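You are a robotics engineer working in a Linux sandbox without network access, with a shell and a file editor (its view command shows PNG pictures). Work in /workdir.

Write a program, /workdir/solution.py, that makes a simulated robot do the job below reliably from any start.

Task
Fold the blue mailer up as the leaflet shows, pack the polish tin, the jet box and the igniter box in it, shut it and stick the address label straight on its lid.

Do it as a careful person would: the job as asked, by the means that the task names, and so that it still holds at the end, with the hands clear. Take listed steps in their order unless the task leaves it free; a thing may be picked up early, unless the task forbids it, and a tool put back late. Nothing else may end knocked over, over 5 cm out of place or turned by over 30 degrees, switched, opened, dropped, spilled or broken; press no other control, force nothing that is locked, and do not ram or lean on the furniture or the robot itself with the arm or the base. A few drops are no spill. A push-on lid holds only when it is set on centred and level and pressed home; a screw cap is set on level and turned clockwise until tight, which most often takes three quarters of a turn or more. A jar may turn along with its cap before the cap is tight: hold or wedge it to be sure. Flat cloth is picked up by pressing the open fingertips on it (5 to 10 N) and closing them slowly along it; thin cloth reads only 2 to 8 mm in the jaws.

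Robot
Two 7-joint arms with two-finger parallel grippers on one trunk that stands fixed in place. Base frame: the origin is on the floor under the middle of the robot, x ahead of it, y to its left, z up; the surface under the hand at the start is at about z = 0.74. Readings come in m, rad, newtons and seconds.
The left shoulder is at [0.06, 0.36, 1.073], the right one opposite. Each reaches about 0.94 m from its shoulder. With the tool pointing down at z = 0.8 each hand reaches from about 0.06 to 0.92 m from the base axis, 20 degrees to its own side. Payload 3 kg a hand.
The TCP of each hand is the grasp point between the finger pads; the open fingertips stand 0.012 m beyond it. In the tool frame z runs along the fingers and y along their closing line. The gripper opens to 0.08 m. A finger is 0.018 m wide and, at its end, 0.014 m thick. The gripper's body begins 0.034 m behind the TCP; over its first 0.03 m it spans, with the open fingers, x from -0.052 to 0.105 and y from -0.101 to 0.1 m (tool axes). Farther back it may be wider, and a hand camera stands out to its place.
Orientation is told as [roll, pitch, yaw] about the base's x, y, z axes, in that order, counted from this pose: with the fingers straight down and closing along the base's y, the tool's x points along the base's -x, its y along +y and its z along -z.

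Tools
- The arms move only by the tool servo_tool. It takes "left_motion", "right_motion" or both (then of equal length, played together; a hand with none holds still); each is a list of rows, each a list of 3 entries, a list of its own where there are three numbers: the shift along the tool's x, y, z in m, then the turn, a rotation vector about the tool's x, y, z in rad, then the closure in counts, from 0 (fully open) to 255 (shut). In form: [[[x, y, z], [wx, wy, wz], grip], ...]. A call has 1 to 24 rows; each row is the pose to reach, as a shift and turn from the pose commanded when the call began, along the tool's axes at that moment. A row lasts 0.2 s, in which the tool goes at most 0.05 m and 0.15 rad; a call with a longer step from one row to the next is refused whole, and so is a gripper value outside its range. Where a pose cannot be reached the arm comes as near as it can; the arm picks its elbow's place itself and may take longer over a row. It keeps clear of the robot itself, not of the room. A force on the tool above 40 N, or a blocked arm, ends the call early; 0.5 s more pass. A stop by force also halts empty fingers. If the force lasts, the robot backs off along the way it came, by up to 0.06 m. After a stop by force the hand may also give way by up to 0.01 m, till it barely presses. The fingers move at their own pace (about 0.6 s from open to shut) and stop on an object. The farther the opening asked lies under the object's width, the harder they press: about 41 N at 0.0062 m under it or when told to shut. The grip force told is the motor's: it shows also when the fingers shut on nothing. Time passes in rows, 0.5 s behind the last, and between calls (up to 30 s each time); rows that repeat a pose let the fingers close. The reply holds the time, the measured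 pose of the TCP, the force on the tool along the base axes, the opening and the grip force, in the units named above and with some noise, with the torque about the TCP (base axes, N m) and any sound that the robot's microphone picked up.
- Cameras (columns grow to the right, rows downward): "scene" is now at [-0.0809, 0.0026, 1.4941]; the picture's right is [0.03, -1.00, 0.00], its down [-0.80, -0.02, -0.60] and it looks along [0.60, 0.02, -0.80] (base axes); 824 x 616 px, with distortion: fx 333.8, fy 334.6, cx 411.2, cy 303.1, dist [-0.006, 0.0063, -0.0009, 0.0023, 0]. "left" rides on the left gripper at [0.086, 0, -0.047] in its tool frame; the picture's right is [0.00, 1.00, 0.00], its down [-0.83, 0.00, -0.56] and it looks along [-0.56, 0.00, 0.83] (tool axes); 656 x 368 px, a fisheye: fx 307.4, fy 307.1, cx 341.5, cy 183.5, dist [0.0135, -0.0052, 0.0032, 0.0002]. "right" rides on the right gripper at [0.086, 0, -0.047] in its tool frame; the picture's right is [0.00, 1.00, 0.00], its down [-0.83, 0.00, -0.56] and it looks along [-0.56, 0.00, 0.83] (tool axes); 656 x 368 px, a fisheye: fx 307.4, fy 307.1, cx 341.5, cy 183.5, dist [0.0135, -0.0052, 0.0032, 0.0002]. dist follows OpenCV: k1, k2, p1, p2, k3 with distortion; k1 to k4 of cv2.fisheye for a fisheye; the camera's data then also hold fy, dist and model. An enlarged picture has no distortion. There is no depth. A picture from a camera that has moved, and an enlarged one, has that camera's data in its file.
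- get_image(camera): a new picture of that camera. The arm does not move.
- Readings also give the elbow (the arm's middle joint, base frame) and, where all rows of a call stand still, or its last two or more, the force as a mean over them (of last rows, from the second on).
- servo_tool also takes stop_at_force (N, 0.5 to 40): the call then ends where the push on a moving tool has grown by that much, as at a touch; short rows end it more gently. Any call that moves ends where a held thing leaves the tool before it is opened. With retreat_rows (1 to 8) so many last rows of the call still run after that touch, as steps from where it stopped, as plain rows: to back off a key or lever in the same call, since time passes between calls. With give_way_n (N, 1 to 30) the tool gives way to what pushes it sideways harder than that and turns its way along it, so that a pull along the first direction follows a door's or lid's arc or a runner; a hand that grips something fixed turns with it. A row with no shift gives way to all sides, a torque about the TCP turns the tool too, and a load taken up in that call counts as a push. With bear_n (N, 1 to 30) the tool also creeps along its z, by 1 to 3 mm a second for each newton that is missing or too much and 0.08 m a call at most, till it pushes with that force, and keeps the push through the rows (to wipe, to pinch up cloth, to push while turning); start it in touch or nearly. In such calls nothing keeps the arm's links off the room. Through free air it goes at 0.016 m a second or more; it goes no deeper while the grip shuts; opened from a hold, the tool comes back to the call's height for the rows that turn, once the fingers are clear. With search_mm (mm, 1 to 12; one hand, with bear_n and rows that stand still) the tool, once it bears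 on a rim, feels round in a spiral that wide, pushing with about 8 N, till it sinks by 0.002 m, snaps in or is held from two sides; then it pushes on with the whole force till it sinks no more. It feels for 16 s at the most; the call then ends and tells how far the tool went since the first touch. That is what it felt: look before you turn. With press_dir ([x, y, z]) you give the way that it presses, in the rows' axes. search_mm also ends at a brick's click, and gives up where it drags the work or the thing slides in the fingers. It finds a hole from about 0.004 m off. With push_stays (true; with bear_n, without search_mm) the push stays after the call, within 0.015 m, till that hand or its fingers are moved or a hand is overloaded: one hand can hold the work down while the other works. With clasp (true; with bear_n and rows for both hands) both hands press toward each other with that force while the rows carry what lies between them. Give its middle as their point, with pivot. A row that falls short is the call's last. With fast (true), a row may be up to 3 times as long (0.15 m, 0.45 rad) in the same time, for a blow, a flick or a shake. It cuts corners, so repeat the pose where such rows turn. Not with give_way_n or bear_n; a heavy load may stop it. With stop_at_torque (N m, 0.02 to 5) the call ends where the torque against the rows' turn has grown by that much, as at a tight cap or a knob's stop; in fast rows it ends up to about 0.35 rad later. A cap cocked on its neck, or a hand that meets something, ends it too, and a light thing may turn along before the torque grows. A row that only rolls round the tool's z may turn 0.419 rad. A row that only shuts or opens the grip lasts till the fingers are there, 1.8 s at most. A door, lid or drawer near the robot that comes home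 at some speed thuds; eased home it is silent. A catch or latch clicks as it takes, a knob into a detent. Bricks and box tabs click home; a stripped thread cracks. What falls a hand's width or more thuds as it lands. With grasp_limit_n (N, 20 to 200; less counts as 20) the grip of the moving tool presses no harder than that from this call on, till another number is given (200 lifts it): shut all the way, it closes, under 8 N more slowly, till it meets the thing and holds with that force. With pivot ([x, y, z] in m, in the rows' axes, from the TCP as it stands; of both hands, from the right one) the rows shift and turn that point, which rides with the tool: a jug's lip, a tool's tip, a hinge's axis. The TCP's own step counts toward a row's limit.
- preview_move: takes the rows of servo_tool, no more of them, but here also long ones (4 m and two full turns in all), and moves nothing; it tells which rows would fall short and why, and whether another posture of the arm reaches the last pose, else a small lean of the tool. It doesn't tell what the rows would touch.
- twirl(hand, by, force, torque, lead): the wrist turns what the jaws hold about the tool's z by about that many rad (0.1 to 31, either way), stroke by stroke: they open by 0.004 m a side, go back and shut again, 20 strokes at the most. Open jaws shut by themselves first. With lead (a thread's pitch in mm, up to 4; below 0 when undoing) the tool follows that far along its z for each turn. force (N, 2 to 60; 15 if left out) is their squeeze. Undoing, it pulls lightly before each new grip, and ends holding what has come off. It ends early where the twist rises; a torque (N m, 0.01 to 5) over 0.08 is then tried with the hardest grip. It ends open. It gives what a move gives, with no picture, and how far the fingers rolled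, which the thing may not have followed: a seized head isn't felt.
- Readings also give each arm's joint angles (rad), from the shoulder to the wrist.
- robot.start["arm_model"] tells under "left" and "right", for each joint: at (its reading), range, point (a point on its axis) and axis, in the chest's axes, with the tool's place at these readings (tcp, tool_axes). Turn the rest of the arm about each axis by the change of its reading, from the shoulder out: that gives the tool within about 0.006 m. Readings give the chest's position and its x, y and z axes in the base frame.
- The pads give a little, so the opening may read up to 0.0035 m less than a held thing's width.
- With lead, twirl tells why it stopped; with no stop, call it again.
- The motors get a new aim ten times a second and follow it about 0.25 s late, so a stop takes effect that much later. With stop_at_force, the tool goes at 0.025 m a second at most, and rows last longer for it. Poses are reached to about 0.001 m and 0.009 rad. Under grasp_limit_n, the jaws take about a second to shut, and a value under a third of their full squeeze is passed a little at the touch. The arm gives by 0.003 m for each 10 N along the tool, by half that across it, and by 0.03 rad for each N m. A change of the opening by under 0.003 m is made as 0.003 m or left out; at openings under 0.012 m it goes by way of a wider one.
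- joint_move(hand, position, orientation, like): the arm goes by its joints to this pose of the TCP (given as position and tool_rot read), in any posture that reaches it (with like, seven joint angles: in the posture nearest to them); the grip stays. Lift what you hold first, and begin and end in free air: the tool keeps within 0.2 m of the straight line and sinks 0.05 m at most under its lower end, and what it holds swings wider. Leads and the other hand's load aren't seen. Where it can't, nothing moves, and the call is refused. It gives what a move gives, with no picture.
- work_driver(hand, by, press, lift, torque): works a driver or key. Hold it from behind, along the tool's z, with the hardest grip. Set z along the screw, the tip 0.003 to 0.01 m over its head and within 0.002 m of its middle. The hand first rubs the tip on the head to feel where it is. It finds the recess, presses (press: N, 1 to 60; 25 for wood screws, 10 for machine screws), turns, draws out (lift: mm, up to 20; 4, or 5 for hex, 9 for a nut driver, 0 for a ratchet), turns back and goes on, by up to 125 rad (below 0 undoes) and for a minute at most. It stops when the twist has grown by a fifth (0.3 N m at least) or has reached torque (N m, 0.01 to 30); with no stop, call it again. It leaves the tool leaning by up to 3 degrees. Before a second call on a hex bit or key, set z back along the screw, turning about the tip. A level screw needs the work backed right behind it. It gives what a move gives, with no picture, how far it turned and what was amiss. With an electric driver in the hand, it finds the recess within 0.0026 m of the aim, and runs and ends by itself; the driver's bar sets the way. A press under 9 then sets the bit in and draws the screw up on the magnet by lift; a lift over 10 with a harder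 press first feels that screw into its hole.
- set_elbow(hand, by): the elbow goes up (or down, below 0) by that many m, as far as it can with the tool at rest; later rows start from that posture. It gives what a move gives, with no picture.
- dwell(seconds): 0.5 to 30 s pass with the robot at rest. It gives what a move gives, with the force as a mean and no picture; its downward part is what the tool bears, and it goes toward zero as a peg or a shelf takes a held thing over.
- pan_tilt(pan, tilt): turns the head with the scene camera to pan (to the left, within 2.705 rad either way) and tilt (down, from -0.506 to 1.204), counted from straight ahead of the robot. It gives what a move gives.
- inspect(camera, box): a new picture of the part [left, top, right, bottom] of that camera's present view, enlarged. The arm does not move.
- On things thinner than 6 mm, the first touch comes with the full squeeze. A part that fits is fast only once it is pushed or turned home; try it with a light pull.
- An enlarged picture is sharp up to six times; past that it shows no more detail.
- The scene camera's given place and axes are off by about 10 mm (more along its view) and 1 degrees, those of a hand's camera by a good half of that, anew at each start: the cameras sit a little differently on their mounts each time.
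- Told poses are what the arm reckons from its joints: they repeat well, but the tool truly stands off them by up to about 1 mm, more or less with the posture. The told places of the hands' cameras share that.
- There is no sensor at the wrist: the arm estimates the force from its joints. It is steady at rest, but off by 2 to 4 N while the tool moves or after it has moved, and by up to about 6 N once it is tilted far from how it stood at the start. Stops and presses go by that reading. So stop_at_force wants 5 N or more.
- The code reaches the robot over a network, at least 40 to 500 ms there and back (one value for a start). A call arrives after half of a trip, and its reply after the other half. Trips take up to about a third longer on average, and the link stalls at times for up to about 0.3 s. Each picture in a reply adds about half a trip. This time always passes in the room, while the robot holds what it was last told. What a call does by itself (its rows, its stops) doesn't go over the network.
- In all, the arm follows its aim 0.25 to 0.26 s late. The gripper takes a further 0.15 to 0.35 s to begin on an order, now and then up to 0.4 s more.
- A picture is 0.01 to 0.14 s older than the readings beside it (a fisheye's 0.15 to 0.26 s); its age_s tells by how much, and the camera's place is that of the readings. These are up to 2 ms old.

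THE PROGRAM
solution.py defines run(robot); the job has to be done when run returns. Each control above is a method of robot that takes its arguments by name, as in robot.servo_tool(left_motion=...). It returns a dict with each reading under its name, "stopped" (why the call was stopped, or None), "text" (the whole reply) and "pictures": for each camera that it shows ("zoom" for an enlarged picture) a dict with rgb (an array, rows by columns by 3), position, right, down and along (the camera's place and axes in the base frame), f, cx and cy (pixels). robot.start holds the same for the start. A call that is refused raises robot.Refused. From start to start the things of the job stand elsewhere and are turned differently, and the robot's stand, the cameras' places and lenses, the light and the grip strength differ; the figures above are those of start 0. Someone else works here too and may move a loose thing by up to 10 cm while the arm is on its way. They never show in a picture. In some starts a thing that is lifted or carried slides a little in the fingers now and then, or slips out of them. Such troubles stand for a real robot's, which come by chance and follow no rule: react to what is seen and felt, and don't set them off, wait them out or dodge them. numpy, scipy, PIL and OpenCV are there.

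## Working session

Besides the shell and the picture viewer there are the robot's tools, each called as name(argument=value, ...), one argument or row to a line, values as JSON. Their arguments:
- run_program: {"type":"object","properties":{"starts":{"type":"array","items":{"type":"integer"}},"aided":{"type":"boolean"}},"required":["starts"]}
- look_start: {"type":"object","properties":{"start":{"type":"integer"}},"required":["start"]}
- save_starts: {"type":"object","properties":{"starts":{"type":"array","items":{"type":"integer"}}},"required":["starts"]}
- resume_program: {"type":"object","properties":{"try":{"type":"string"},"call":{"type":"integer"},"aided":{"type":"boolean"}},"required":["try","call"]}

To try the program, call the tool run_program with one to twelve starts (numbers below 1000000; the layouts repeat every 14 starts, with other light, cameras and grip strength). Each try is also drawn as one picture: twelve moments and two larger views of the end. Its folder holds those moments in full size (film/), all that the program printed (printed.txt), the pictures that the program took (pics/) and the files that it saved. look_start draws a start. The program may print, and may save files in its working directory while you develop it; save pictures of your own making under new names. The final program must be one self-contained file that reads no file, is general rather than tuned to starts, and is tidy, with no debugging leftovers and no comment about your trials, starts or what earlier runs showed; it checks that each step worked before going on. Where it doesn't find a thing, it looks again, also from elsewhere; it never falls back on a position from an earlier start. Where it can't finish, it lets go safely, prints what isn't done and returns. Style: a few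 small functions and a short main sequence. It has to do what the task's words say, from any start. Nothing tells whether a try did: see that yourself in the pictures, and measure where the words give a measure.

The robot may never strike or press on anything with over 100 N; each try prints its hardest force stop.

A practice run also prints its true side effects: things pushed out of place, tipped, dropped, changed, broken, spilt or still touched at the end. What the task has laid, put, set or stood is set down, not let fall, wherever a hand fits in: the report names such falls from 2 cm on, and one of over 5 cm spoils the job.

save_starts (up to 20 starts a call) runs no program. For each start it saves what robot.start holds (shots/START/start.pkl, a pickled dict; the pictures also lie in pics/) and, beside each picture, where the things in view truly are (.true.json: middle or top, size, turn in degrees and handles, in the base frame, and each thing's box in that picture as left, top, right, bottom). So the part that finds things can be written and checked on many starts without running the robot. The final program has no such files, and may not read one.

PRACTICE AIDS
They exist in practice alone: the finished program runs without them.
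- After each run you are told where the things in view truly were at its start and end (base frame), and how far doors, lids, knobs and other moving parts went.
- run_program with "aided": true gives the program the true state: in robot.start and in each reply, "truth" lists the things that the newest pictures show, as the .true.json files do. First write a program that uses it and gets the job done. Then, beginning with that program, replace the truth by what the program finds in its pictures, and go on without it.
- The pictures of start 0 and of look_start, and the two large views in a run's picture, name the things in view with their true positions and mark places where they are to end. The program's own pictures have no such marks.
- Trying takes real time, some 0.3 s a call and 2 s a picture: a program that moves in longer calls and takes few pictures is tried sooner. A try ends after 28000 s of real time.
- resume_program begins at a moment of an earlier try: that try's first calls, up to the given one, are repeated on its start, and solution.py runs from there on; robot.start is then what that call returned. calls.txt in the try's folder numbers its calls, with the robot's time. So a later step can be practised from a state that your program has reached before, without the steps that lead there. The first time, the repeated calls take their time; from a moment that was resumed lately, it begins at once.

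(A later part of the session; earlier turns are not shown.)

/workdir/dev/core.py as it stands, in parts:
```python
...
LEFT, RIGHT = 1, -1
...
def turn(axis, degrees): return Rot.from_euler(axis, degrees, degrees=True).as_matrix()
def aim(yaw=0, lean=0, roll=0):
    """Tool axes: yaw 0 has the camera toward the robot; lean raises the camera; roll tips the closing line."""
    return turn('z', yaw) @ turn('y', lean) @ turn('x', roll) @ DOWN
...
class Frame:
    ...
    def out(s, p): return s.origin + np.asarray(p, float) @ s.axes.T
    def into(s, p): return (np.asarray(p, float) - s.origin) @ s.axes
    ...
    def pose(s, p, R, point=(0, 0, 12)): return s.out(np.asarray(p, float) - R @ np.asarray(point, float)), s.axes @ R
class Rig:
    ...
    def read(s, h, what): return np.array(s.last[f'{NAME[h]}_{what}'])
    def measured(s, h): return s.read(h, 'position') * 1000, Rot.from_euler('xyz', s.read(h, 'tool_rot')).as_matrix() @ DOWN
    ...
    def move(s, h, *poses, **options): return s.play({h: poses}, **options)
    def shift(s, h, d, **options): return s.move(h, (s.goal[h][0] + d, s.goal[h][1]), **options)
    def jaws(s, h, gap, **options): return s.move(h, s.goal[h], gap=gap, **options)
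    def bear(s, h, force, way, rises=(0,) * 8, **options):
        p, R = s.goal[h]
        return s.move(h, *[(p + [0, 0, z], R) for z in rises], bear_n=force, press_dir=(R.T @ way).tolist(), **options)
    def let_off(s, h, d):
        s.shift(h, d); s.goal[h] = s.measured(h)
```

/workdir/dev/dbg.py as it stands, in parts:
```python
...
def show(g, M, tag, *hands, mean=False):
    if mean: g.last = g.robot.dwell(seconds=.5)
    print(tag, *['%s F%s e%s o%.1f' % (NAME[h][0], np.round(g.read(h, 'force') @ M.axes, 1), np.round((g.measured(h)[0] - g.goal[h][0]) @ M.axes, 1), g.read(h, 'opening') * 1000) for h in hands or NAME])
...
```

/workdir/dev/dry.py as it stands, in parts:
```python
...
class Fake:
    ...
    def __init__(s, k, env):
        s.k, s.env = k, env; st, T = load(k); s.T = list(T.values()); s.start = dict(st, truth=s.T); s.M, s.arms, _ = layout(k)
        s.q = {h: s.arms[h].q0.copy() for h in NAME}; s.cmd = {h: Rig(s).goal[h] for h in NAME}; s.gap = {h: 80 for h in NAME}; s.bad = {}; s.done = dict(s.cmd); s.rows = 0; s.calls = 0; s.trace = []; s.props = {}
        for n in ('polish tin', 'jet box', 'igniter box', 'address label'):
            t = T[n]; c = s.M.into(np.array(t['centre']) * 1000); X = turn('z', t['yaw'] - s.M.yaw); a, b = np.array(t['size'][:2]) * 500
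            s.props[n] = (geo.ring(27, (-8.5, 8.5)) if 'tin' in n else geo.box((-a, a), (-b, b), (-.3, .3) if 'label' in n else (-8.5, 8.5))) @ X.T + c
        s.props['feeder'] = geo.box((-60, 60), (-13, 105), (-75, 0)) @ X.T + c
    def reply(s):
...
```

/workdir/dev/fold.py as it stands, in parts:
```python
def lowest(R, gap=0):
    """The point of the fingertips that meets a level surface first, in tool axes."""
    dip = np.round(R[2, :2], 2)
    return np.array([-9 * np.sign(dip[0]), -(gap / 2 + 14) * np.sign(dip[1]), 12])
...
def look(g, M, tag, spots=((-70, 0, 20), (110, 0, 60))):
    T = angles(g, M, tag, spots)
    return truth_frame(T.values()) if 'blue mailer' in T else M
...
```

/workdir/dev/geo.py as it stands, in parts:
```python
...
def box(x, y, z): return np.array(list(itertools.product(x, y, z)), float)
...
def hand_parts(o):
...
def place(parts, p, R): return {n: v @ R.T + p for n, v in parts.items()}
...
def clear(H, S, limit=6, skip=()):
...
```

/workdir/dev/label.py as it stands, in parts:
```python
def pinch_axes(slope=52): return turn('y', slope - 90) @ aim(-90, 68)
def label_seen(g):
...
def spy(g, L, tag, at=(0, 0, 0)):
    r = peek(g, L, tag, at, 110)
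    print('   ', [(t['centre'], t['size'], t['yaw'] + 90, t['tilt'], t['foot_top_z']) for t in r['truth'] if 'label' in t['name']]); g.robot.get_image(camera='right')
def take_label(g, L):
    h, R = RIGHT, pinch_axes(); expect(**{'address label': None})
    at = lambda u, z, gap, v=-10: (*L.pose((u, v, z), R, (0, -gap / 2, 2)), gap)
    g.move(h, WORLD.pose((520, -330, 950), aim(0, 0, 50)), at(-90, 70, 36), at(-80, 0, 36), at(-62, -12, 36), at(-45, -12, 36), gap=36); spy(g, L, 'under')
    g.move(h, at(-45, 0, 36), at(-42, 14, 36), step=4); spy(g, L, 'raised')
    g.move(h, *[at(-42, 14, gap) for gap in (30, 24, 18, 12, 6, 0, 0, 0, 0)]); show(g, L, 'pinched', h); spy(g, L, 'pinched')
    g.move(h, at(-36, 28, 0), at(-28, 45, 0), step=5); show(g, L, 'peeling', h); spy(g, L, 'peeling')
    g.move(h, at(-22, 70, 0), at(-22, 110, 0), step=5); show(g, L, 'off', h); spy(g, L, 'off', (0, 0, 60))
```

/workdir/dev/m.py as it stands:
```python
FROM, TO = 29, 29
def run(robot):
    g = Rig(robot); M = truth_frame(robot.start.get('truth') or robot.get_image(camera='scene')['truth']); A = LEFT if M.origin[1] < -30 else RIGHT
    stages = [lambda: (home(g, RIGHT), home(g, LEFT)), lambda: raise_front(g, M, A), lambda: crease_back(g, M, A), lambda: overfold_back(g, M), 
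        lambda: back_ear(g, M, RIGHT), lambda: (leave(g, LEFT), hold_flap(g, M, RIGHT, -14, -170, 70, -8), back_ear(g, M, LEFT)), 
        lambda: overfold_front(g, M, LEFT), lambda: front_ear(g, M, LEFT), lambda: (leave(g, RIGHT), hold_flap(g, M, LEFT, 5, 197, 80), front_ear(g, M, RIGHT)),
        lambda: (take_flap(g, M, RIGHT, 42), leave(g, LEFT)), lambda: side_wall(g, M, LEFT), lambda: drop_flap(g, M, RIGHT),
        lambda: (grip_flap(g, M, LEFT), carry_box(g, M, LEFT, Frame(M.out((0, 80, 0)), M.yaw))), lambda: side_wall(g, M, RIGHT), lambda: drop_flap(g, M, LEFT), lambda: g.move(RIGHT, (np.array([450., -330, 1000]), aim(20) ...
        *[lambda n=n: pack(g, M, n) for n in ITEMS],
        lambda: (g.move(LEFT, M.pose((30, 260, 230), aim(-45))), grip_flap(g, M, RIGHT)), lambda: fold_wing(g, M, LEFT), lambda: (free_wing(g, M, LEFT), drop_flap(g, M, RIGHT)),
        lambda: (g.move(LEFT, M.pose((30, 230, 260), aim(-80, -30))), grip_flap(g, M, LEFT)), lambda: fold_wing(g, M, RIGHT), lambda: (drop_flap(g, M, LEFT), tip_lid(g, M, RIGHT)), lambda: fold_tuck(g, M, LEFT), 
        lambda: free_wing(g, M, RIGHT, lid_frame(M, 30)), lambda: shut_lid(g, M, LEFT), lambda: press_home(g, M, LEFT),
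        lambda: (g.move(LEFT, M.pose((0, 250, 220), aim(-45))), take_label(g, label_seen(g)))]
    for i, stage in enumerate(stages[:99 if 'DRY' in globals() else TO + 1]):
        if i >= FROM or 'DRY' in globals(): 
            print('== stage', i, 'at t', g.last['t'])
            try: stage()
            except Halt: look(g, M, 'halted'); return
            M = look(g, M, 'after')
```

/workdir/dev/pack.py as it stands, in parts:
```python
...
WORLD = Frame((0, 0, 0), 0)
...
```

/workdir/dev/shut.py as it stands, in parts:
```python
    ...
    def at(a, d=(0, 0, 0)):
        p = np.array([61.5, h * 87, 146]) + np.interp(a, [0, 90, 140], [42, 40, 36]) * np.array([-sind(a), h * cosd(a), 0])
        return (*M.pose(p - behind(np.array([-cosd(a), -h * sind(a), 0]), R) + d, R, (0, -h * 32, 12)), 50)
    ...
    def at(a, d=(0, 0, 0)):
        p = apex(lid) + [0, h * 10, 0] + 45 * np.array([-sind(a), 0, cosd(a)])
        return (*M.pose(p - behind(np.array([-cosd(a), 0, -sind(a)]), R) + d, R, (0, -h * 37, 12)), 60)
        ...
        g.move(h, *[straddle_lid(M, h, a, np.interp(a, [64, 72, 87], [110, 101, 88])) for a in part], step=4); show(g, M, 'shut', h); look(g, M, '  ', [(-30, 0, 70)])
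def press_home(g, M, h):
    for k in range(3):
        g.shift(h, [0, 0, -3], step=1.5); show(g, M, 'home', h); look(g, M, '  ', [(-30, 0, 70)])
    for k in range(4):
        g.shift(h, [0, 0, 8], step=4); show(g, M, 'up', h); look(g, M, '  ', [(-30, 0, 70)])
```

View /workdir/a.png

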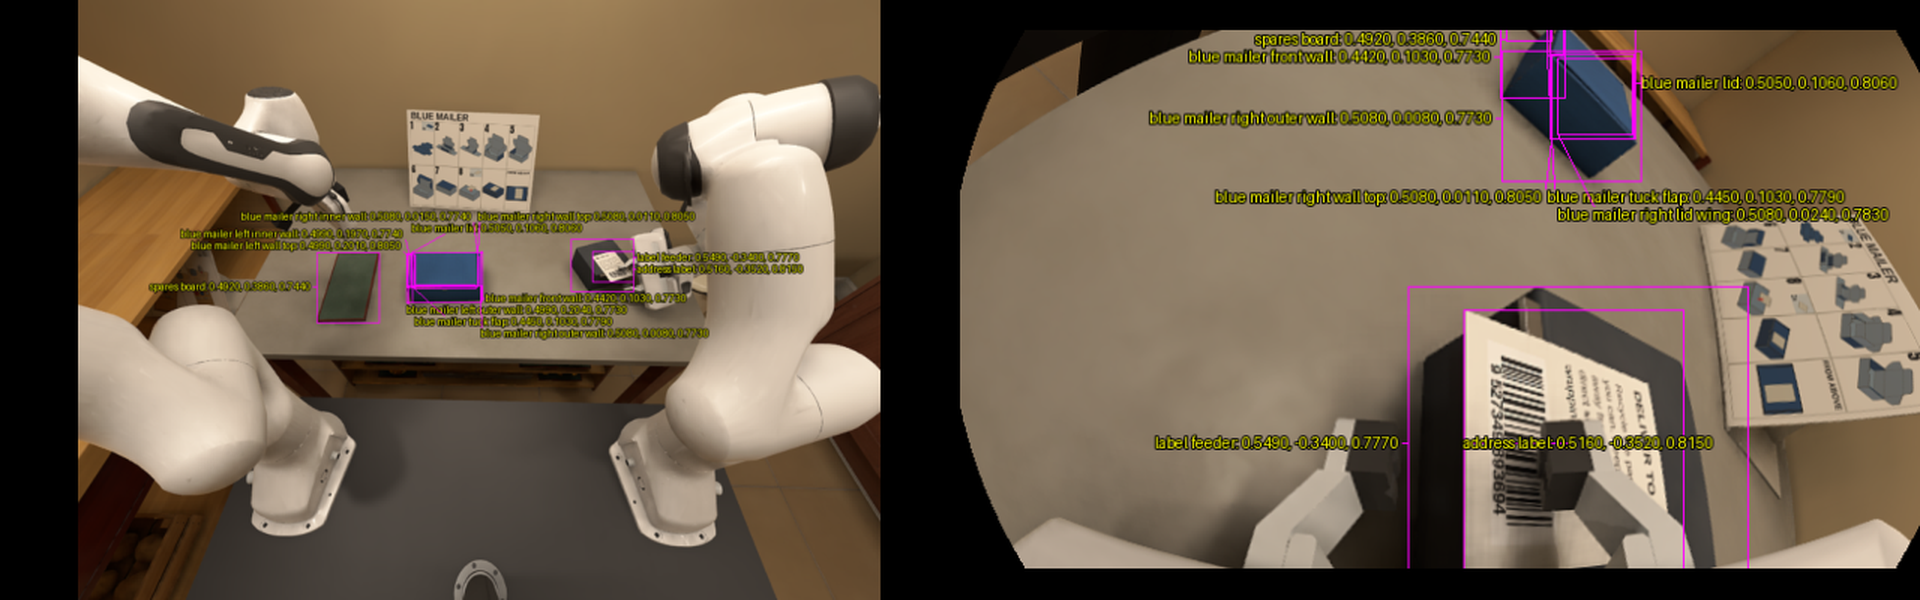

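```bash
cd /workdir && sed -i 's/(-13, 105)/(-24, 94)/' dev/dry.py && cat > /tmp/t.py <<'E'
exec(open('/workdir/dev/chk.py').read())
L=Frame((0,0,75),0); S={'feeder':geo.box((-24,94),(-60,60),(0,75))}; B={'box':geo.box((-63,63),(-80,120),(0,66))}; W=Frame((0,0,0),0)
for gam,dl in ((52,68),(52,60),(60,68),(60,60),(66,68),(70,60)):
    R=turn('y',gam-90)@aim(-90,dl); out=[]
    for u,z,gap,v in ((-45,-12,36,-10),(-47,-9,28,-10),(-47,-9,28,-16),(-44,8,0,-10)):
        H=geo.place(geo.hand_parts(gap),*L.pose((u,v,z),R,(0,-gap/2,2))); out.append(' '.join('%s/%s=%.0f'%(a,b,d) for d,a,b in geo.clear(H,S,12)))
    for u,z in ((-38,80),(-38,88)):
        H=geo.place(geo.hand_parts(0),*W.pose((u,-10,z),R,(0,0,2))); out.append('BOX '+' '.join('%s/%s=%.0f'%(a,b,d) for d,a,b in geo.clear(H,B,8)))
    print(gam,dl,*out,sep=' | ')
E
python3 /tmp/t.py
```

```text
52 | 68 | body/feeder=0 pad+/feeder=1 block/feeder=10 body/table=10 shank+/feeder=12 | pad+/feeder=-1 body/feeder=4 block/feeder=10 shank+/feeder=10 body/table=11 | pad+/feeder=-1 body/feeder=4 shank+/feeder=10 body/table=11 | pad+/feeder=6 | BOX block/box=-10 body/box=-8 pad-/box=-4 shank-/box=-1 pad+/box=4 | BOX block/box=-7 body/box=-1 pad-/box=4 shank-/box=7
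52 | 60 | pad+/feeder=0 body/feeder=6 block/feeder=10 | pad+/feeder=-2 body/feeder=10 shank+/feeder=11 | pad+/feeder=-2 body/feeder=10 shank+/feeder=11 | pad+/feeder=6 | BOX block/box=-6 pad-/box=-5 body/box=-2 shank-/box=2 pad+/box=4 | BOX block/box=-1 pad-/box=3 body/box=4
60 | 68 | pad+/feeder=-4 body/feeder=-3 shank+/feeder=6 block/feeder=10 | pad+/feeder=-6 body/feeder=0 shank+/feeder=5 block/feeder=10 | pad+/feeder=-6 body/feeder=0 shank+/feeder=5 | pad+/feeder=5 block/feeder=12 | BOX block/box=-10 body/box=-4 pad-/box=-4 shank-/box=2 pad+/box=4 | BOX block/box=-7 body/box=3 pad-/box=4
60 | 60 | pad+/feeder=-5 body/feeder=2 shank+/feeder=8 block/feeder=10 | pad+/feeder=-6 body/feeder=6 shank+/feeder=7 block/feeder=11 | pad+/feeder=-6 body/feeder=6 shank+/feeder=7 | pad+/feeder=4 | BOX block/box=-5 pad-/box=-4 body/box=2 pad+/box=3 shank-/box=4 | BOX block/box=-0 pad-/box=4
66 | 68 | pad+/feeder=-8 body/feeder=-6 shank+/feeder=2 block/feeder=10 | pad+/feeder=-9 body/feeder=-2 shank+/feeder=1 block/feeder=10 | pad+/feeder=-9 body/feeder=-2 shank+/feeder=1 | pad+/feeder=3 shank+/feeder=11 block/feeder=11 | BOX block/box=-10 pad-/box=-3 body/box=-1 pad+/box=3 shank-/box=4 | BOX block/box=-6 pad-/box=5 body/box=7
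70 | 60 | pad+/feeder=-12 body/feeder=-2 shank+/feeder=0 block/feeder=10 | pad+/feeder=-11 shank+/feeder=1 body/feeder=2 block/feeder=10 | pad+/feeder=-11 shank+/feeder=1 body/feeder=2 | pad+/feeder=2 shank+/feeder=12 | BOX block/box=-4 pad-/box=-3 pad+/box=2 shank-/box=6 body/box=7 | BOX block/box=0 pad-/box=5
```

```bash
cd /workdir && python3 - <<'E'
s=open('/workdir/dev/label.py').read()
s=s.replace("slope=52): return turn('y', slope - 90) @ aim(-90, 68)","slope=50): return turn('y', slope - 90) @ aim(-90, 62)").replace("v=-10","v=-16")
s=s.replace("at(-90, 70, 36), at(-80, 0, 36), at(-62, -12, 36), at(-45, -12, 36), gap=36)","at(-90, 70, 30), at(-70, 15, 30), gap=30); g.move(h, at(-52, -4, 30), step=8)")
s=s.replace("at(-45, 0, 36), at(-42, 14, 36)","at(-45, 0, 30), at(-43, 10, 30)").replace("at(-42, 14, gap) for gap in (30, 24","at(-43, 10, gap) for gap in (24")
open('/workdir/dev/label.py','w').write(s)
E
./mk dev/fold.py dev/pack.py dev/shut.py dev/label.py dev/m.py && python3 dev/dry.py 0 4 | grep -E "label|calls|Error"
```

```text
<lambda>:376>take_label:359 r joint 0.14 j5 in 4
<lambda>:376>take_label:360 r joint 0.23 j5 in 4
<lambda>:376>take_label:361 r joint 0.2 j5 in 4
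<lambda>:376>take_label:362 r joint 0.22 j5 in 4
calls, rows (193, 1431)
```

resume_program(
  try="076_start0",
  call=283,
  aided=true,
)

```text
start 0: the program ran to its end; ended at 438 s after 21 calls; force stops 0; side effects: kit label is still touched; picture: runs/078_start0/film.png
truly, at the start (base frame, m): blue mailer middle [0.424, 0.026, 0.741], turned -85.0 degrees; polish tin middle [0.383, 0.353, 0.757], turned -48.0 degrees; blue mailer inside top [0.428, 0.027, 0.743], turned -85.0 degrees; jet box middle [0.42, 0.427, 0.757], turned 4.0 degrees; igniter box middle [0.484, 0.385, 0.757], turned -91.0 degrees; address label middle [0.516, -0.352, 0.815], turned -70.0 degrees; spares board middle [0.492, 0.386, 0.744], turned -87.0 degrees; blue mailer back wall middle [0.517, 0.034, 0.741], turned to -0.0 degrees (shut 90.0, open 0.0); blue mailer right back ear middle [0.526, -0.088, 0.741], turned to 0.0 degrees (shut 90.0, open 0.0); blue mailer right outer wall middle [0.435, -0.103, 0.741], turned to 0.0 degrees (shut 90.0, open 0.0); blue mailer right wall top middle [0.438, -0.138, 0.741], turned to 0.0 degrees (shut 90.0, open 0.0); blue mailer right lid wing middle [0.618, -0.069, 0.741], turned to 0.0 degrees (shut 90.0, open 0.0); blue mailer lid middle [0.608, 0.041, 0.741], turned to -0.0 degrees (shut 90.0, open 0.0); blue mailer right inner wall middle [0.44, -0.172, 0.741], turned to 0.0 degrees (shut 90.0, open 0.0); blue mailer front wall middle [0.332, 0.019, 0.741], turned to 0.0 degrees (shut 90.0, open 0.0); blue mailer right front ear middle [0.343, -0.103, 0.741], turned to -0.0 degrees (shut 90.0, open 0.0)
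truly, at the end (base frame, m): address label middle [0.519, -0.351, 0.889], turned -71.0 degrees; label feeder middle [0.549, -0.34, 0.777], turned -70.0 degrees; blue mailer left wall top middle [0.499, 0.201, 0.805], turned to 86.7 degrees (shut 90.0, open 0.0); spares board middle [0.492, 0.386, 0.744], turned -87.0 degrees; blue mailer left outer wall middle [0.499, 0.204, 0.773], turned to 89.6 degrees (shut 90.0, open 0.0); blue mailer left lid wing middle [0.5, 0.19, 0.783], turned to 95.9 degrees (shut 90.0, open 0.0); blue mailer left inner wall middle [0.499, 0.197, 0.774], turned to 92.6 degrees (shut 90.0, open 0.0); blue mailer lid middle [0.505, 0.106, 0.806], turned to 88.7 degrees (shut 90.0, open 0.0); blue mailer tuck flap middle [0.445, 0.103, 0.779], turned to 90.9 degrees (shut 90.0, open 0.0); blue mailer back wall middle [0.565, 0.109, 0.773], turned to 89.9 degrees (shut 90.0, open 0.0); blue mailer front wall middle [0.442, 0.103, 0.773], turned to 89.9 degrees (shut 90.0, open 0.0); blue mailer right lid wing middle [0.508, 0.024, 0.783], turned to 103.1 degrees (shut 90.0, open 0.0); blue mailer right wall top middle [0.508, 0.011, 0.805], turned to 90.0 degrees (shut 90.0, open 0.0); blue mailer right inner wall middle [0.508, 0.015, 0.774], turned to 89.4 degrees (shut 90.0, open 0.0); blue mailer right outer wall middle [0.508, 0.008, 0.773], turned to 89.6 degrees (shut 90.0, open 0.0)
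truly, parts that move: blue mailer back wall turns from 90 (shut) to 0 (open) degrees: -0 at the start, -0 to 89.9 on the way, 89.9 at the end; blue mailer right back ear turns from 90 (shut) to 0 (open) degrees: 0 at the start, 0 to 0 on the way, 0 at the end; blue mailer right outer wall turns from 90 (shut) to 0 (open) degrees: 0 at the start, 0 to 89.6 on the way, 89.6 at the end; blue mailer right wall top turns from 90 (shut) to 0 (open) degrees: 0 at the start, 0 to 90 on the way, 90 at the end; blue mailer right lid wing turns from 90 (shut) to 0 (open) degrees: 0 at the start, 0 to 103.1 on the way, 103.1 at the end; blue mailer lid turns from 90 (shut) to 0 (open) degrees: -0 at the start, -0 to 88.7 on the way, 88.7 at the end; blue mailer right inner wall turns from 90 (shut) to 0 (open) degrees: 0 at the start, 0 to 89.4 on the way, 89.4 at the end; blue mailer front wall turns from 90 (shut) to 0 (open) degrees: 0 at the start, 0 to 89.9 on the way, 89.9 at the end
== stage 29 at t 417.4
under [0.504, 0.106, 0.741] y3 t0 LWT=87 LOW=90 LLW=96 LIW=93 lid=89 TF=91 BW=90 FW=90 RLW=103 RWT=90 ROW=90 RIW=89
    [([0.516, -0.352, 0.815], [0.07, 0.095, 0.0], 20.0, 0, [0.814, 0.816]), ([0.549, -0.34, 0.777], [0.12, 0.118, 0.075], 20.0, 0, [0.74, 0.815])]
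raised LWT=87 LOW=90 LLW=96 LIW=93 lid=89 TF=91 BW=90 FW=90 RLW=103 RWT=90 ROW=90 RIW=89
    [([0.517, -0.351, 0.821], [0.07, 0.095, 0.0], 20.0, 0, [0.815, 0.827]), ([0.549, -0.34, 0.777], [0.12, 0.118, 0.075], 20.0, 0, [0.74, 0.815])]
pinched r F[12.5 -1.4 22.6] e[4.4 0.5 7.5] o2.7
pinched LWT=87 LOW=90 LLW=96 LIW=93 lid=89 TF=91 BW=90 FW=90 RLW=103 RWT=90 ROW=90 RIW=89
    [([0.508, -0.355, 0.839], [0.07, 0.095, 0.0], 19.0, 49, [0.815, 0.864]), ([0.549, -0.34, 0.777], [0.12, 0.118, 0.075], 20.0, 0, [0.74, 0.815])]
peeling r F[ 1.9 -1.8 -3.5] e[-0.6  1.  -0.1] o0.4
peeling LWT=87 LOW=90 LLW=96 LIW=93 lid=89 TF=91 BW=90 FW=90 RLW=103 RWT=90 RIW=89 ROW=90
    [([0.524, -0.349, 0.839], [0.07, 0.095, 0.0], 20.0, 29, [0.815, 0.863]), ([0.549, -0.34, 0.777], [0.12, 0.118, 0.075], 20.0, 0, [0.74, 0.815])]
off r F[ 1.8 -1.7 -4.1] e[-0.7  0.6 -0.3] o0.4
off LWT=87 LOW=90 LLW=96 LIW=93 lid=89 TF=91 BW=90 FW=90 RLW=103 RWT=90 RIW=89 ROW=90
    [([0.519, -0.351, 0.889], [0.07, 0.095, 0.0], 19.0, 56, [0.85, 0.927]), ([0.549, -0.34, 0.777], [0.12, 0.118, 0.075], 20.0, 0, [0.74, 0.815])]
after [0. 0. 1.] y0 t0 BW=89.9 FW=89.9 LFE=89.5 LIW=92.6 LLW=95.9 LOW=89.6 LWT=86.7 lid=88.7 RIW=89.4 RLW=103.1 ROW=89.6 RWT=90.0 TF=90.9
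```

```bash
cd /workdir && ls runs/078_start0/pics/*.png | tail -14 | xargs -n1 basename | tr '\n' ' '; ./mont last 'pics/*_[zr]*.png' 4 490 0 11
```

```text
342_scene.png 345_scene.png 346_zoom.png 347_right.png 349_zoom.png 350_right.png 352_zoom.png 353_right.png 355_zoom.png 356_right.png 358_zoom.png 359_right.png 360_zoom.png 361_zoom.png runs/078_start0 11 (1960, 1092)
```

View /workdir/a.png

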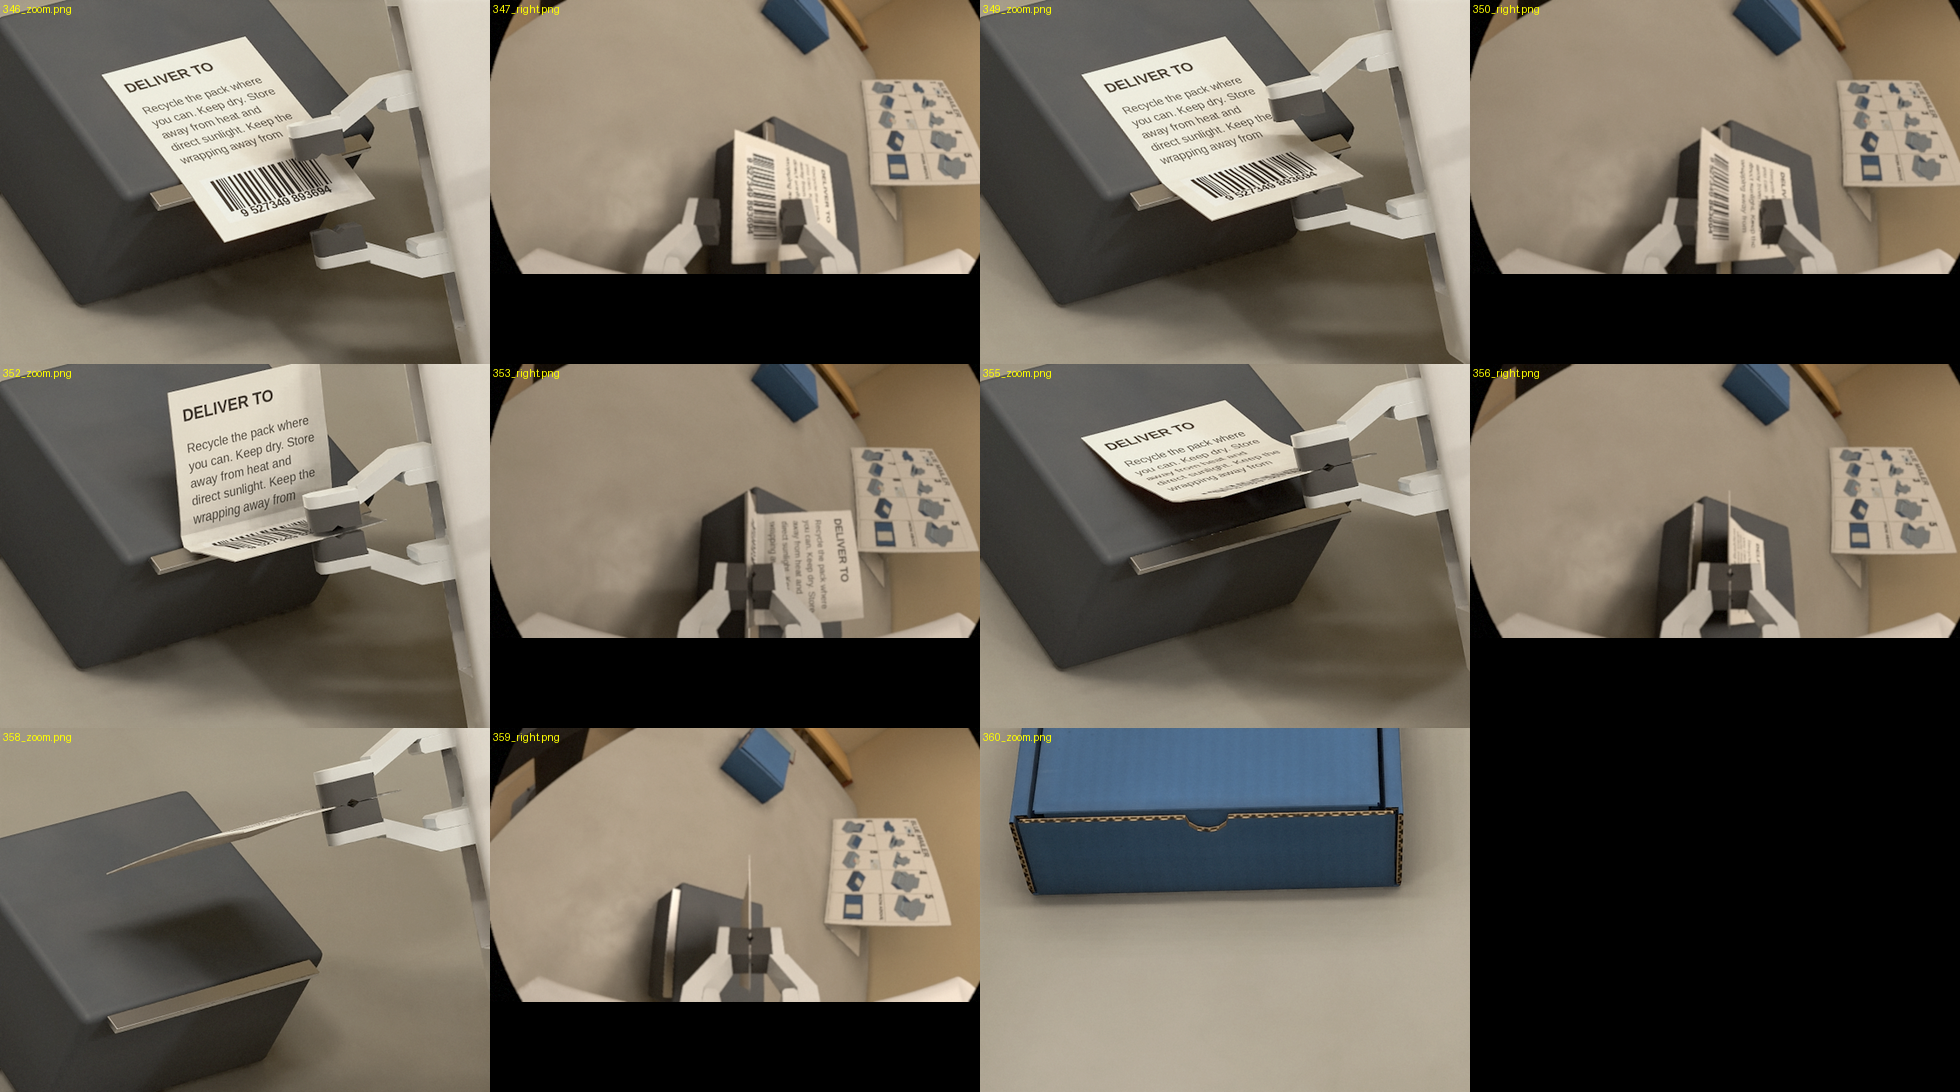

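```bash
cd /workdir && python3 - <<'E'
s=open('/workdir/dev/label.py').read()
a=s.index("    g.move(h, WORLD.pose((520")
s=s[:a]+'''    g.move(h, WORLD.pose((520, -330, 950), aim(0, 0, 50)), at(-90, 70, 30), at(-70, 15, 30), gap=30); g.move(h, at(-52, -4, 30), step=8)
    g.move(h, at(-45, 0, 30), at(-43, 10, 30), at(-38, 22, 30), step=4); spy(g, L, 'raised')
    g.move(h, *[at(-38, 22, gap) for gap in (24, 18, 12, 6, 0, 0, 0, 0)]); show(g, L, 'pinched', h); spy(g, L, 'pinched')
    g.move(h, at(-28, 45, 0), at(-22, 70, 0), at(-22, 110, 0), step=8); show(g, L, 'off', h); spy(g, L, 'off', (0, 0, 60))
def lay_label(g, M):
    h, R = RIGHT, pinch_axes(); L = Frame(M.out((0, -20, 66)), M.yaw)
    at = lambda u, z, gap=0, v=-16: (*L.pose((u, v, z), R, (0, -gap / 2, 2)), gap)
    g.move(h, at(-4, 110)); g.move(h, at(-4, 80), step=10); spy(g, L, 'over', (0, 0, 30))
    g.move(h, at(-4, 74), at(-14, 63), step=3); spy(g, L, 'touch', (0, 0, 30))
    g.move(h, at(-24, 50), at(-32, 35), step=3); show(g, L, 'laid', h); spy(g, L, 'laid', (0, 0, 30))
    Q = aim(-90, -25); tip = lowest(Q)
    g.move(LEFT, L.pose((34, 90, 90), Q, tip), L.pose((34, 12, 30), Q, tip), gap=0); g.move(LEFT, L.pose((34, 12, 4), Q, tip), step=8); g.move(LEFT, L.pose((34, 12, -2), Q, tip), step=1.5); show(g, L, 'pressed'); spy(g, L, 'pressed', (0, 0, 30))
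    g.move(h, at(-36, 26), step=3); g.move(h, *[at(-36, 26, gap) for gap in (6, 12, 18, 24, 24, 24)]); show(g, L, 'open'); spy(g, L, 'open', (0, 0, 30))
    g.move(h, at(-46, 24, 24), step=3); show(g, L, 'back'); spy(g, L, 'back', (0, 0, 30))
    g.move(h, at(-62, 24, 24), step=3); show(g, L, 'back'); spy(g, L, 'back', (0, 0, 30))
'''
open('/workdir/dev/label.py','w').write(s)
E
sed -i 's/take_label(g, label_seen(g)))\]/take_label(g, label_seen(g))), lambda: lay_label(g, M)]/; s/FROM, TO = 29, 29/FROM, TO = 29, 30/' dev/m.py; sed -i 's/    expect(lid=None)\n    for part/XX/' dev/shut.py; sed -i "s/^def press_home(g, M, h):/def press_home(g, M, h):\n    expect(lid=90, TF=90)/" dev/shut.py
./mk dev/fold.py dev/pack.py dev/shut.py dev/label.py dev/m.py && python3 dev/dry.py 0 4 | grep -E "label|calls|Error"
```

```text
<lambda>:387>take_label:360 r joint 0.14 j5 in 4
<lambda>:387>take_label:361 r joint 0.23 j5 in 4
<lambda>:387>take_label:362 r joint 0.21 j5 in 4
<lambda>:387>take_label:363 r joint 0.24 j5 in 4
<lambda>:387>lay_label:367 r joint 0.11 j5 in 4
<lambda>:387>lay_label:368 r joint 0.08 j5 in 4
<lambda>:387>lay_label:369 r joint 0.02 j5 in 4
<lambda>:387>lay_label:372 r joint 0.01 j5 in 4
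<lambda>:387>lay_label:373 r joint 0.01 j5 in 4
<lambda>:387>lay_label:374 r UNREACH -8 j5 in 4
calls, rows (203, 1498)
```

resume_program(
  try="076_start0",
  call=283,
  aided=true,
)

```text
start 0: the program ran to its end; ended at 460 s after 43 calls; force stops 0; side effects: kit label is still touched; picture: runs/079_start0/film.png
truly, at the start (base frame, m): blue mailer middle [0.424, 0.026, 0.741], turned -85.0 degrees; polish tin middle [0.383, 0.353, 0.757], turned -48.0 degrees; blue mailer inside top [0.428, 0.027, 0.743], turned -85.0 degrees; jet box middle [0.42, 0.427, 0.757], turned 4.0 degrees; igniter box middle [0.484, 0.385, 0.757], turned -91.0 degrees; address label middle [0.516, -0.352, 0.815], turned -70.0 degrees; spares board middle [0.492, 0.386, 0.744], turned -87.0 degrees; blue mailer back wall middle [0.517, 0.034, 0.741], turned to -0.0 degrees (shut 90.0, open 0.0); blue mailer right back ear middle [0.526, -0.088, 0.741], turned to 0.0 degrees (shut 90.0, open 0.0); blue mailer right outer wall middle [0.435, -0.103, 0.741], turned to 0.0 degrees (shut 90.0, open 0.0); blue mailer right wall top middle [0.438, -0.138, 0.741], turned to 0.0 degrees (shut 90.0, open 0.0); blue mailer right lid wing middle [0.618, -0.069, 0.741], turned to 0.0 degrees (shut 90.0, open 0.0); blue mailer lid middle [0.608, 0.041, 0.741], turned to -0.0 degrees (shut 90.0, open 0.0); blue mailer right inner wall middle [0.44, -0.172, 0.741], turned to 0.0 degrees (shut 90.0, open 0.0); blue mailer front wall middle [0.332, 0.019, 0.741], turned to 0.0 degrees (shut 90.0, open 0.0); blue mailer right front ear middle [0.343, -0.103, 0.741], turned to -0.0 degrees (shut 90.0, open 0.0)
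truly, at the end (base frame, m): address label middle [0.509, 0.085, 0.806], turned -88.0 degrees; blue mailer lid middle [0.503, 0.106, 0.804], turned to 90.4 degrees (shut 90.0, open 0.0); blue mailer back wall middle [0.563, 0.109, 0.773], turned to 90.3 degrees (shut 90.0, open 0.0); blue mailer tuck flap middle [0.444, 0.103, 0.775], turned to 89.2 degrees (shut 90.0, open 0.0); blue mailer front wall middle [0.441, 0.103, 0.773], turned to 89.8 degrees (shut 90.0, open 0.0); blue mailer right wall top middle [0.507, 0.011, 0.805], turned to 90.0 degrees (shut 90.0, open 0.0); blue mailer right outer wall middle [0.507, 0.008, 0.773], turned to 89.6 degrees (shut 90.0, open 0.0); blue mailer left lid wing middle [0.499, 0.191, 0.78], turned to 95.9 degrees (shut 90.0, open 0.0); blue mailer left wall top middle [0.498, 0.201, 0.805], turned to 86.7 degrees (shut 90.0, open 0.0); blue mailer left inner wall middle [0.498, 0.197, 0.774], turned to 92.7 degrees (shut 90.0, open 0.0); blue mailer left outer wall middle [0.498, 0.204, 0.773], turned to 89.6 degrees (shut 90.0, open 0.0); spares board middle [0.492, 0.386, 0.744], turned -87.0 degrees; mailer leaflet middle [0.928, 0.047, 0.873], turned -94.0 degrees; label feeder middle [0.549, -0.34, 0.777], turned -70.0 degrees
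truly, parts that move: blue mailer back wall turns from 90 (shut) to 0 (open) degrees: -0 at the start, -0 to 90.5 on the way, 90.3 at the end; blue mailer right back ear turns from 90 (shut) to 0 (open) degrees: 0 at the start, 0 to 0 on the way, 0 at the end; blue mailer right outer wall turns from 90 (shut) to 0 (open) degrees: 0 at the start, 0 to 89.6 on the way, 89.6 at the end; blue mailer right wall top turns from 90 (shut) to 0 (open) degrees: 0 at the start, 0 to 90 on the way, 90 at the end; blue mailer right lid wing turns from 90 (shut) to 0 (open) degrees: 0 at the start, 0 to 103.1 on the way, 103.1 at the end; blue mailer lid turns from 90 (shut) to 0 (open) degrees: -0 at the start, -0 to 90.4 on the way, 90.4 at the end; blue mailer right inner wall turns from 90 (shut) to 0 (open) degrees: 0 at the start, 0 to 89.4 on the way, 89.4 at the end; blue mailer front wall turns from 90 (shut) to 0 (open) degrees: 0 at the start, 0 to 89.9 on the way, 89.8 at the end
 e[-1.   0.5 -1.3] o0.4
off LWT=87 LOW=90 LLW=96 LIW=93 lid=89 TF=91 BW=90 FW=90 RLW=103 RWT=90 RIW=89 ROW=90
    [([0.521, -0.351, 0.885], [0.07, 0.095, 0.0], 19.0, 56, [0.845, 0.924]), ([0.549, -0.34, 0.777], [0.12, 0.118, 0.075], 20.0, 0, [0.74, 0.815])]
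after [0. 0. 1.] y0 t0 BW=89.9 FW=89.9 LFE=89.5 LIW=92.6 LLW=95.9 LOW=89.6 LWT=86.7 lid=88.7 RIW=89.4 RLW=103.1 ROW=89.6 RWT=90.0 TF=90.9
== stage 30 at t 435.4
over [0.504, 0.106, 0.741] y3 t0 lid=89 RWT=90 RLW=103 RIW=89 TF=91 ROW=90 RFE=90 FW=90 BW=90 LWT=87 LLW=96 LIW=93 LOW=90
    [([0.53, 0.086, 0.847], [0.07, 0.095, 0.0], 2.0, 56, [0.808, 0.886])]
touch lid=89 RWT=90 TF=91 RIW=89 FW=90 ROW=90 BW=90 LWT=87 LLW=96 LIW=93 LOW=90
    [([0.527, 0.086, 0.838], [0.07, 0.095, 0.0], 2.0, 41, [0.806, 0.869]), ([0.549, -0.34, 0.777], [0.12, 0.118, 0.075], 20.0, 0, [0.74, 0.815])]
laid r F[ 3.3 -2.  -1.2] e[1.2 0.4 0.7] o0.4
laid lid=89 RWT=90 TF=91 FW=90 RIW=89 ROW=90 BW=90 LLW=96 LWT=87 LIW=93 LOW=90
    [([0.516, 0.085, 0.824], [0.07, 0.095, 0.0], 2.0, 14, [0.806, 0.841]), ([0.549, -0.34, 0.777], [0.12, 0.118, 0.075], 20.0, 0, [0.74, 0.815])]
pressed l F[-2.4 -2.7  3.3] e[ 0.2 -0.1  3.4] o0.0 r F[ 2.1 -0.5 -2.4] e[1.3 0.4 0.9] o0.4
pressed lid=89 BW=90 RWT=90 TF=90 FW=90 RIW=89 ROW=90 LLW=96 LWT=87 LIW=93 LOW=90
    [([0.516, 0.085, 0.824], [0.07, 0.095, 0.0], 2.0, 17, [0.806, 0.841]), ([0.549, -0.34, 0.777], [0.12, 0.118, 0.075], 20.0, 0, [0.74, 0.815])]
open l F[-2.4 -1.6  2.6] e[ 0.6 -0.   2.5] o0.0 r F[ 2.  -0.7 -3.3] e[0.7 0.4 0.7] o23.8
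open lid=90 BW=90 RWT=90 TF=89 FW=90 RIW=89 ROW=90 LLW=96 LWT=87 LIW=93 LOW=90
    [([0.514, 0.085, 0.818], [0.07, 0.095, 0.0], 2.0, 1, [0.806, 0.831]), ([0.549, -0.34, 0.777], [0.12, 0.118, 0.075], 20.0, 0, [0.74, 0.815])]
back l F[-2.2 -1.7  2.3] e[ 0.6 -0.   2.5] o0.0 r F[ 2.9 -1.9 -2. ] e[1.2 0.8 0.9] o23.8
back lid=90 BW=90 RWT=90 TF=89 FW=90 RIW=89 ROW=90 LLW=96 LWT=87 LIW=93 LOW=90
    [([0.511, 0.085, 0.815], [0.07, 0.095, 0.0], 2.0, 1, [0.806, 0.824]), ([0.549, -0.34, 0.777], [0.12, 0.118, 0.075], 20.0, 0, [0.74, 0.815])]
back l F[-2.2 -1.5  2.6] e[ 0.6 -0.   2.5] o0.0 r F[ 2.4 -1.3 -1.1] e[1.  0.4 0.5] o23.8
back lid=90 BW=90 TF=89 FW=90 RWT=90 RIW=89 ROW=90 LLW=96 LWT=87 LIW=93 LOW=90
    [([0.509, 0.085, 0.806], [0.07, 0.095, 0.0], 2.0, 1, [0.805, 0.807]), ([0.549, -0.34, 0.777], [0.12, 0.118, 0.075], 20.0, 0, [0.74, 0.815])]
after [-2.  0.  1.] y0 t0 BW=90.3 FW=89.8 LFE=89.5 LIW=92.7 LLW=95.9 LOW=89.6 LWT=86.7 lid=90.4 RIW=89.4 ROW=89.6 RWT=90.0 TF=89.2
```

```bash
cd /workdir && ./pr | head -8 | cut -c1-150; ./mont last 'pics/*_zoom.png' 4 490 0,1,2,5,6,7,8,9,10,11,12,13
```

```text
== stage 29 at t 417.4
raised [0.504, 0.106, 0.741] y3 t0 LWT=87 LOW=90 LLW=96 LIW=93 lid=89 TF=91 BW=90 FW=90 RLW=103 RWT=90 ROW=90 RIW=89
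    [([0.52, -0.35, 0.826], [0.07, 0.095, 0.0], 20.0, 0, [0.815, 0.837]), ([0.549, -0.34, 0.777], [0.12, 0.118, 0.075], 20.0, 0, [0.74, 0.815])]
pinched r F[ 4.8 -2.1  5. ] e[0.2 0.6 1.5] o0.4
pinched LWT=87 LOW=90 LLW=96 LIW=93 lid=89 TF=91 BW=90 FW=90 RLW=103 RWT=90 RIW=89 ROW=90
    [([0.51, -0.354, 0.838], [0.07, 0.095, 0.0], 19.0, 48, [0.815, 0.862]), ([0.549, -0.34, 0.777], [0.12, 0.118, 0.075], 20.0, 0, [0.74, 0.815])]
off r F[ 2.  -1.6 -3.2] e[-1.   0.5 -1.3] o0.4
off LWT=87 LOW=90 LLW=96 LIW=93 lid=89 TF=91 BW=90 FW=90 RLW=103 RWT=90 RIW=89 ROW=90
runs/079_start0 12 (1960, 1092)
```

View /workdir/a.png

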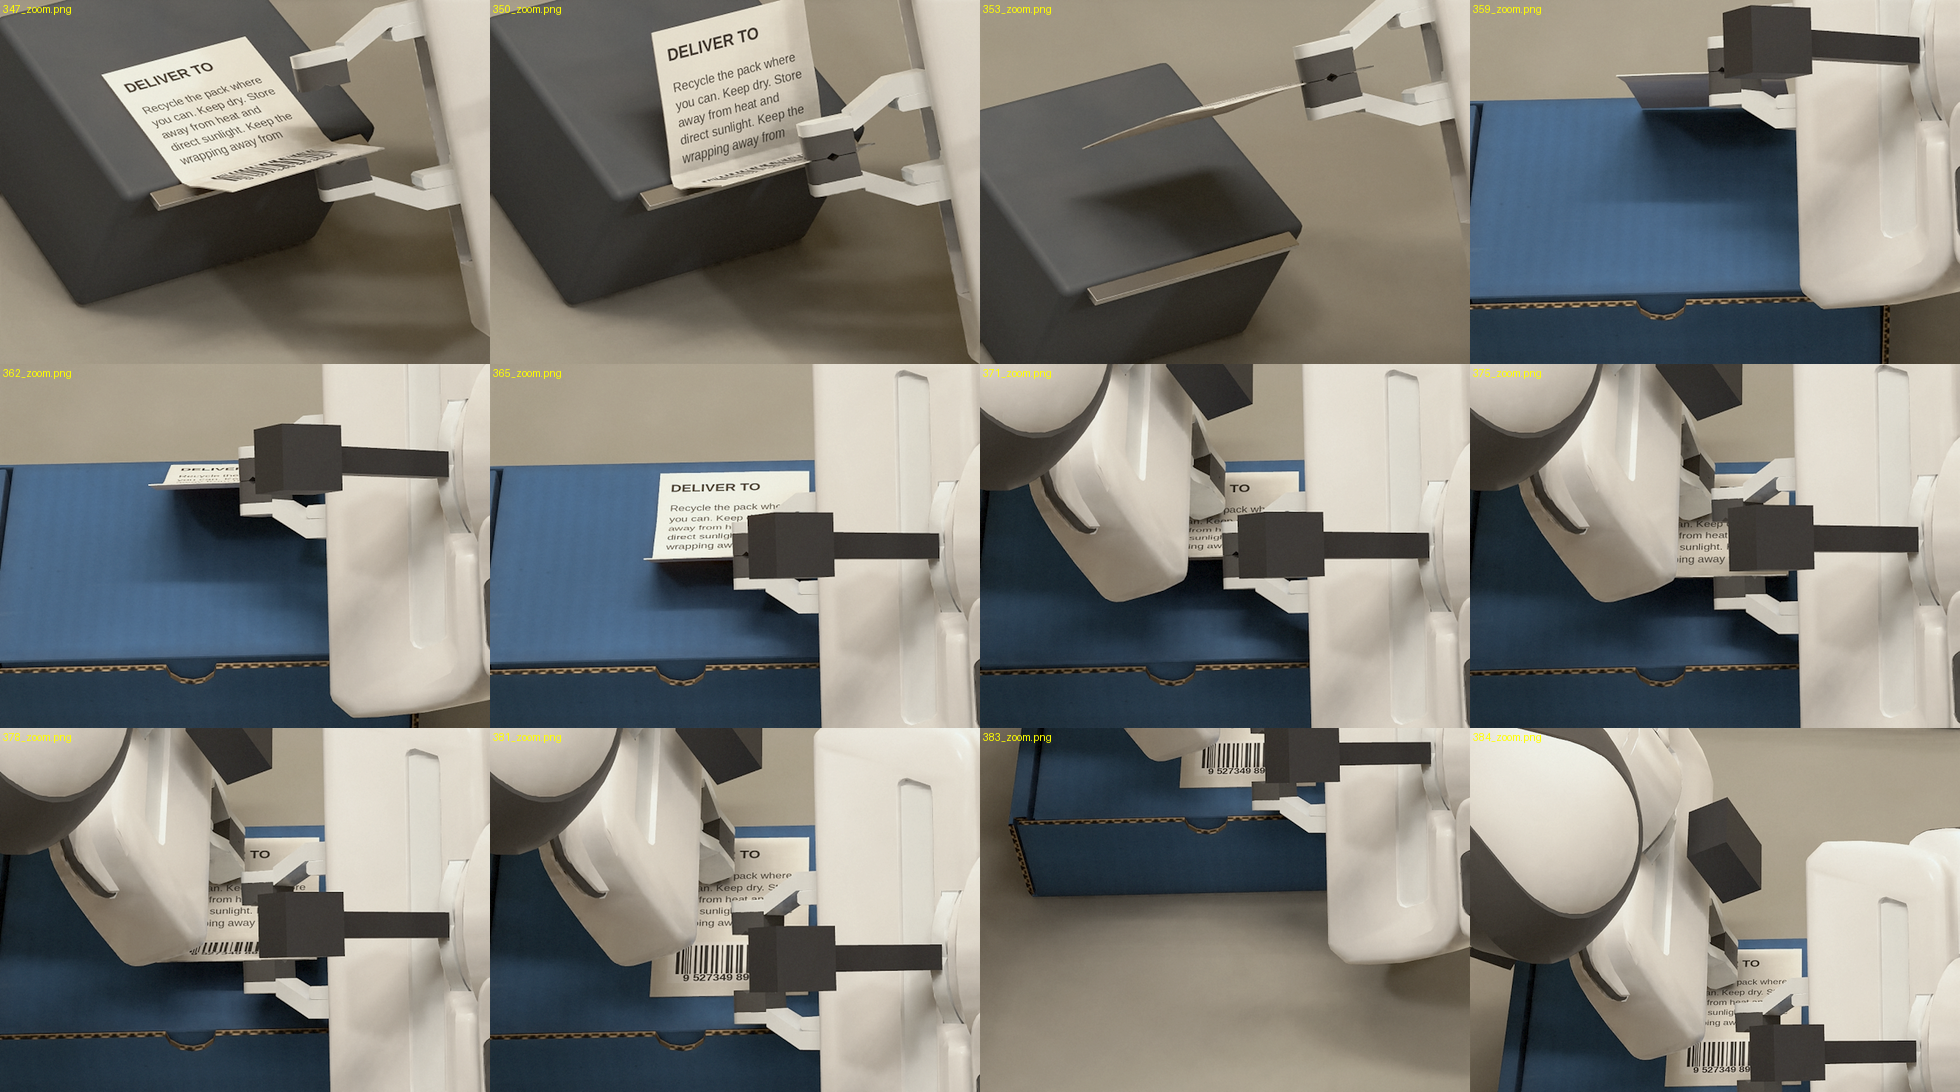

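```bash
cd /workdir && cat >> dev/label.py <<'E'
def smooth_label(g, M):
    h, R = LEFT, aim(-90); L = Frame(M.out((0, -20, 66)), M.yaw)
    g.shift(RIGHT, M.axes @ [-25, -60, 70]); g.shift(RIGHT, M.axes @ [30, -130, 40]); g.let_off(h, [0, 0, 12])
    for v in (0, 23, -23):
        g.move(h, L.pose((4, v, 12), R), gap=0); g.jaws(h, 0); g.move(h, L.pose((4, v, 1), R), step=4); g.bear(h, 10, [0, 0, -1], push_stays=True); show(g, M, 'bear', h); look(g, M, '  ', [(-50, 0, 60)])
        z = M.into(g.measured(h)[0])[2] - 66 - 12; print('z', z)
        g.move(h, *[(*L.pose((4, v, z - 3), R), gap) for gap in (0, 12, 24, 36, 48, 60, 68, 68)]); show(g, M, 'spread', h); look(g, M, '  ', [(-50, 0, 60)])
        g.let_off(h, [0, 0, 14])
    g.move(h, L.pose((0, 200, 120), R)); spy(g, L, 'done')
def tip_test(g, M):
    g.shift(RIGHT, M.axes @ [-25, -60, 70]); g.shift(RIGHT, M.axes @ [30, -130, 40]); g.let_off(LEFT, [0, 0, 30]); L = Frame(M.out((0, -20, 66)), M.yaw); h = LEFT
    R = aim(-90); spy(g, L, 'before')
    g.move(h, L.pose((-30, 25, 20), R), gap=0); g.move(h, L.pose((-30, 25, 1), R), step=4); g.move(h, L.pose((-30, 25, -2), R), step=1); show(g, M, 'on', h)
    g.move(h, L.pose((-30, 45, -2), R), step=2); show(g, M, 'dragged', h); spy(g, L, 'dragged')
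E
sed -i 's/lambda: lay_label(g, M)\]/lambda: lay_label(g, M), lambda: smooth_label(g, M)]/; s/FROM, TO = 29, 30/FROM, TO = 31, 31/' dev/m.py
./mk dev/fold.py dev/pack.py dev/shut.py dev/label.py dev/m.py && python3 dev/dry.py 0 | grep -E "label|calls|Error"; tail -7 runs/079_start0/calls.txt
```

```text
calls, rows (225, 1583)
320 458.0 s inspect
321 458.1 s get_image
322 459.9 s servo_tool
323 460.0 s inspect
324 460.1 s get_image
325 460.2 s inspect
326 460.3 s inspect
```

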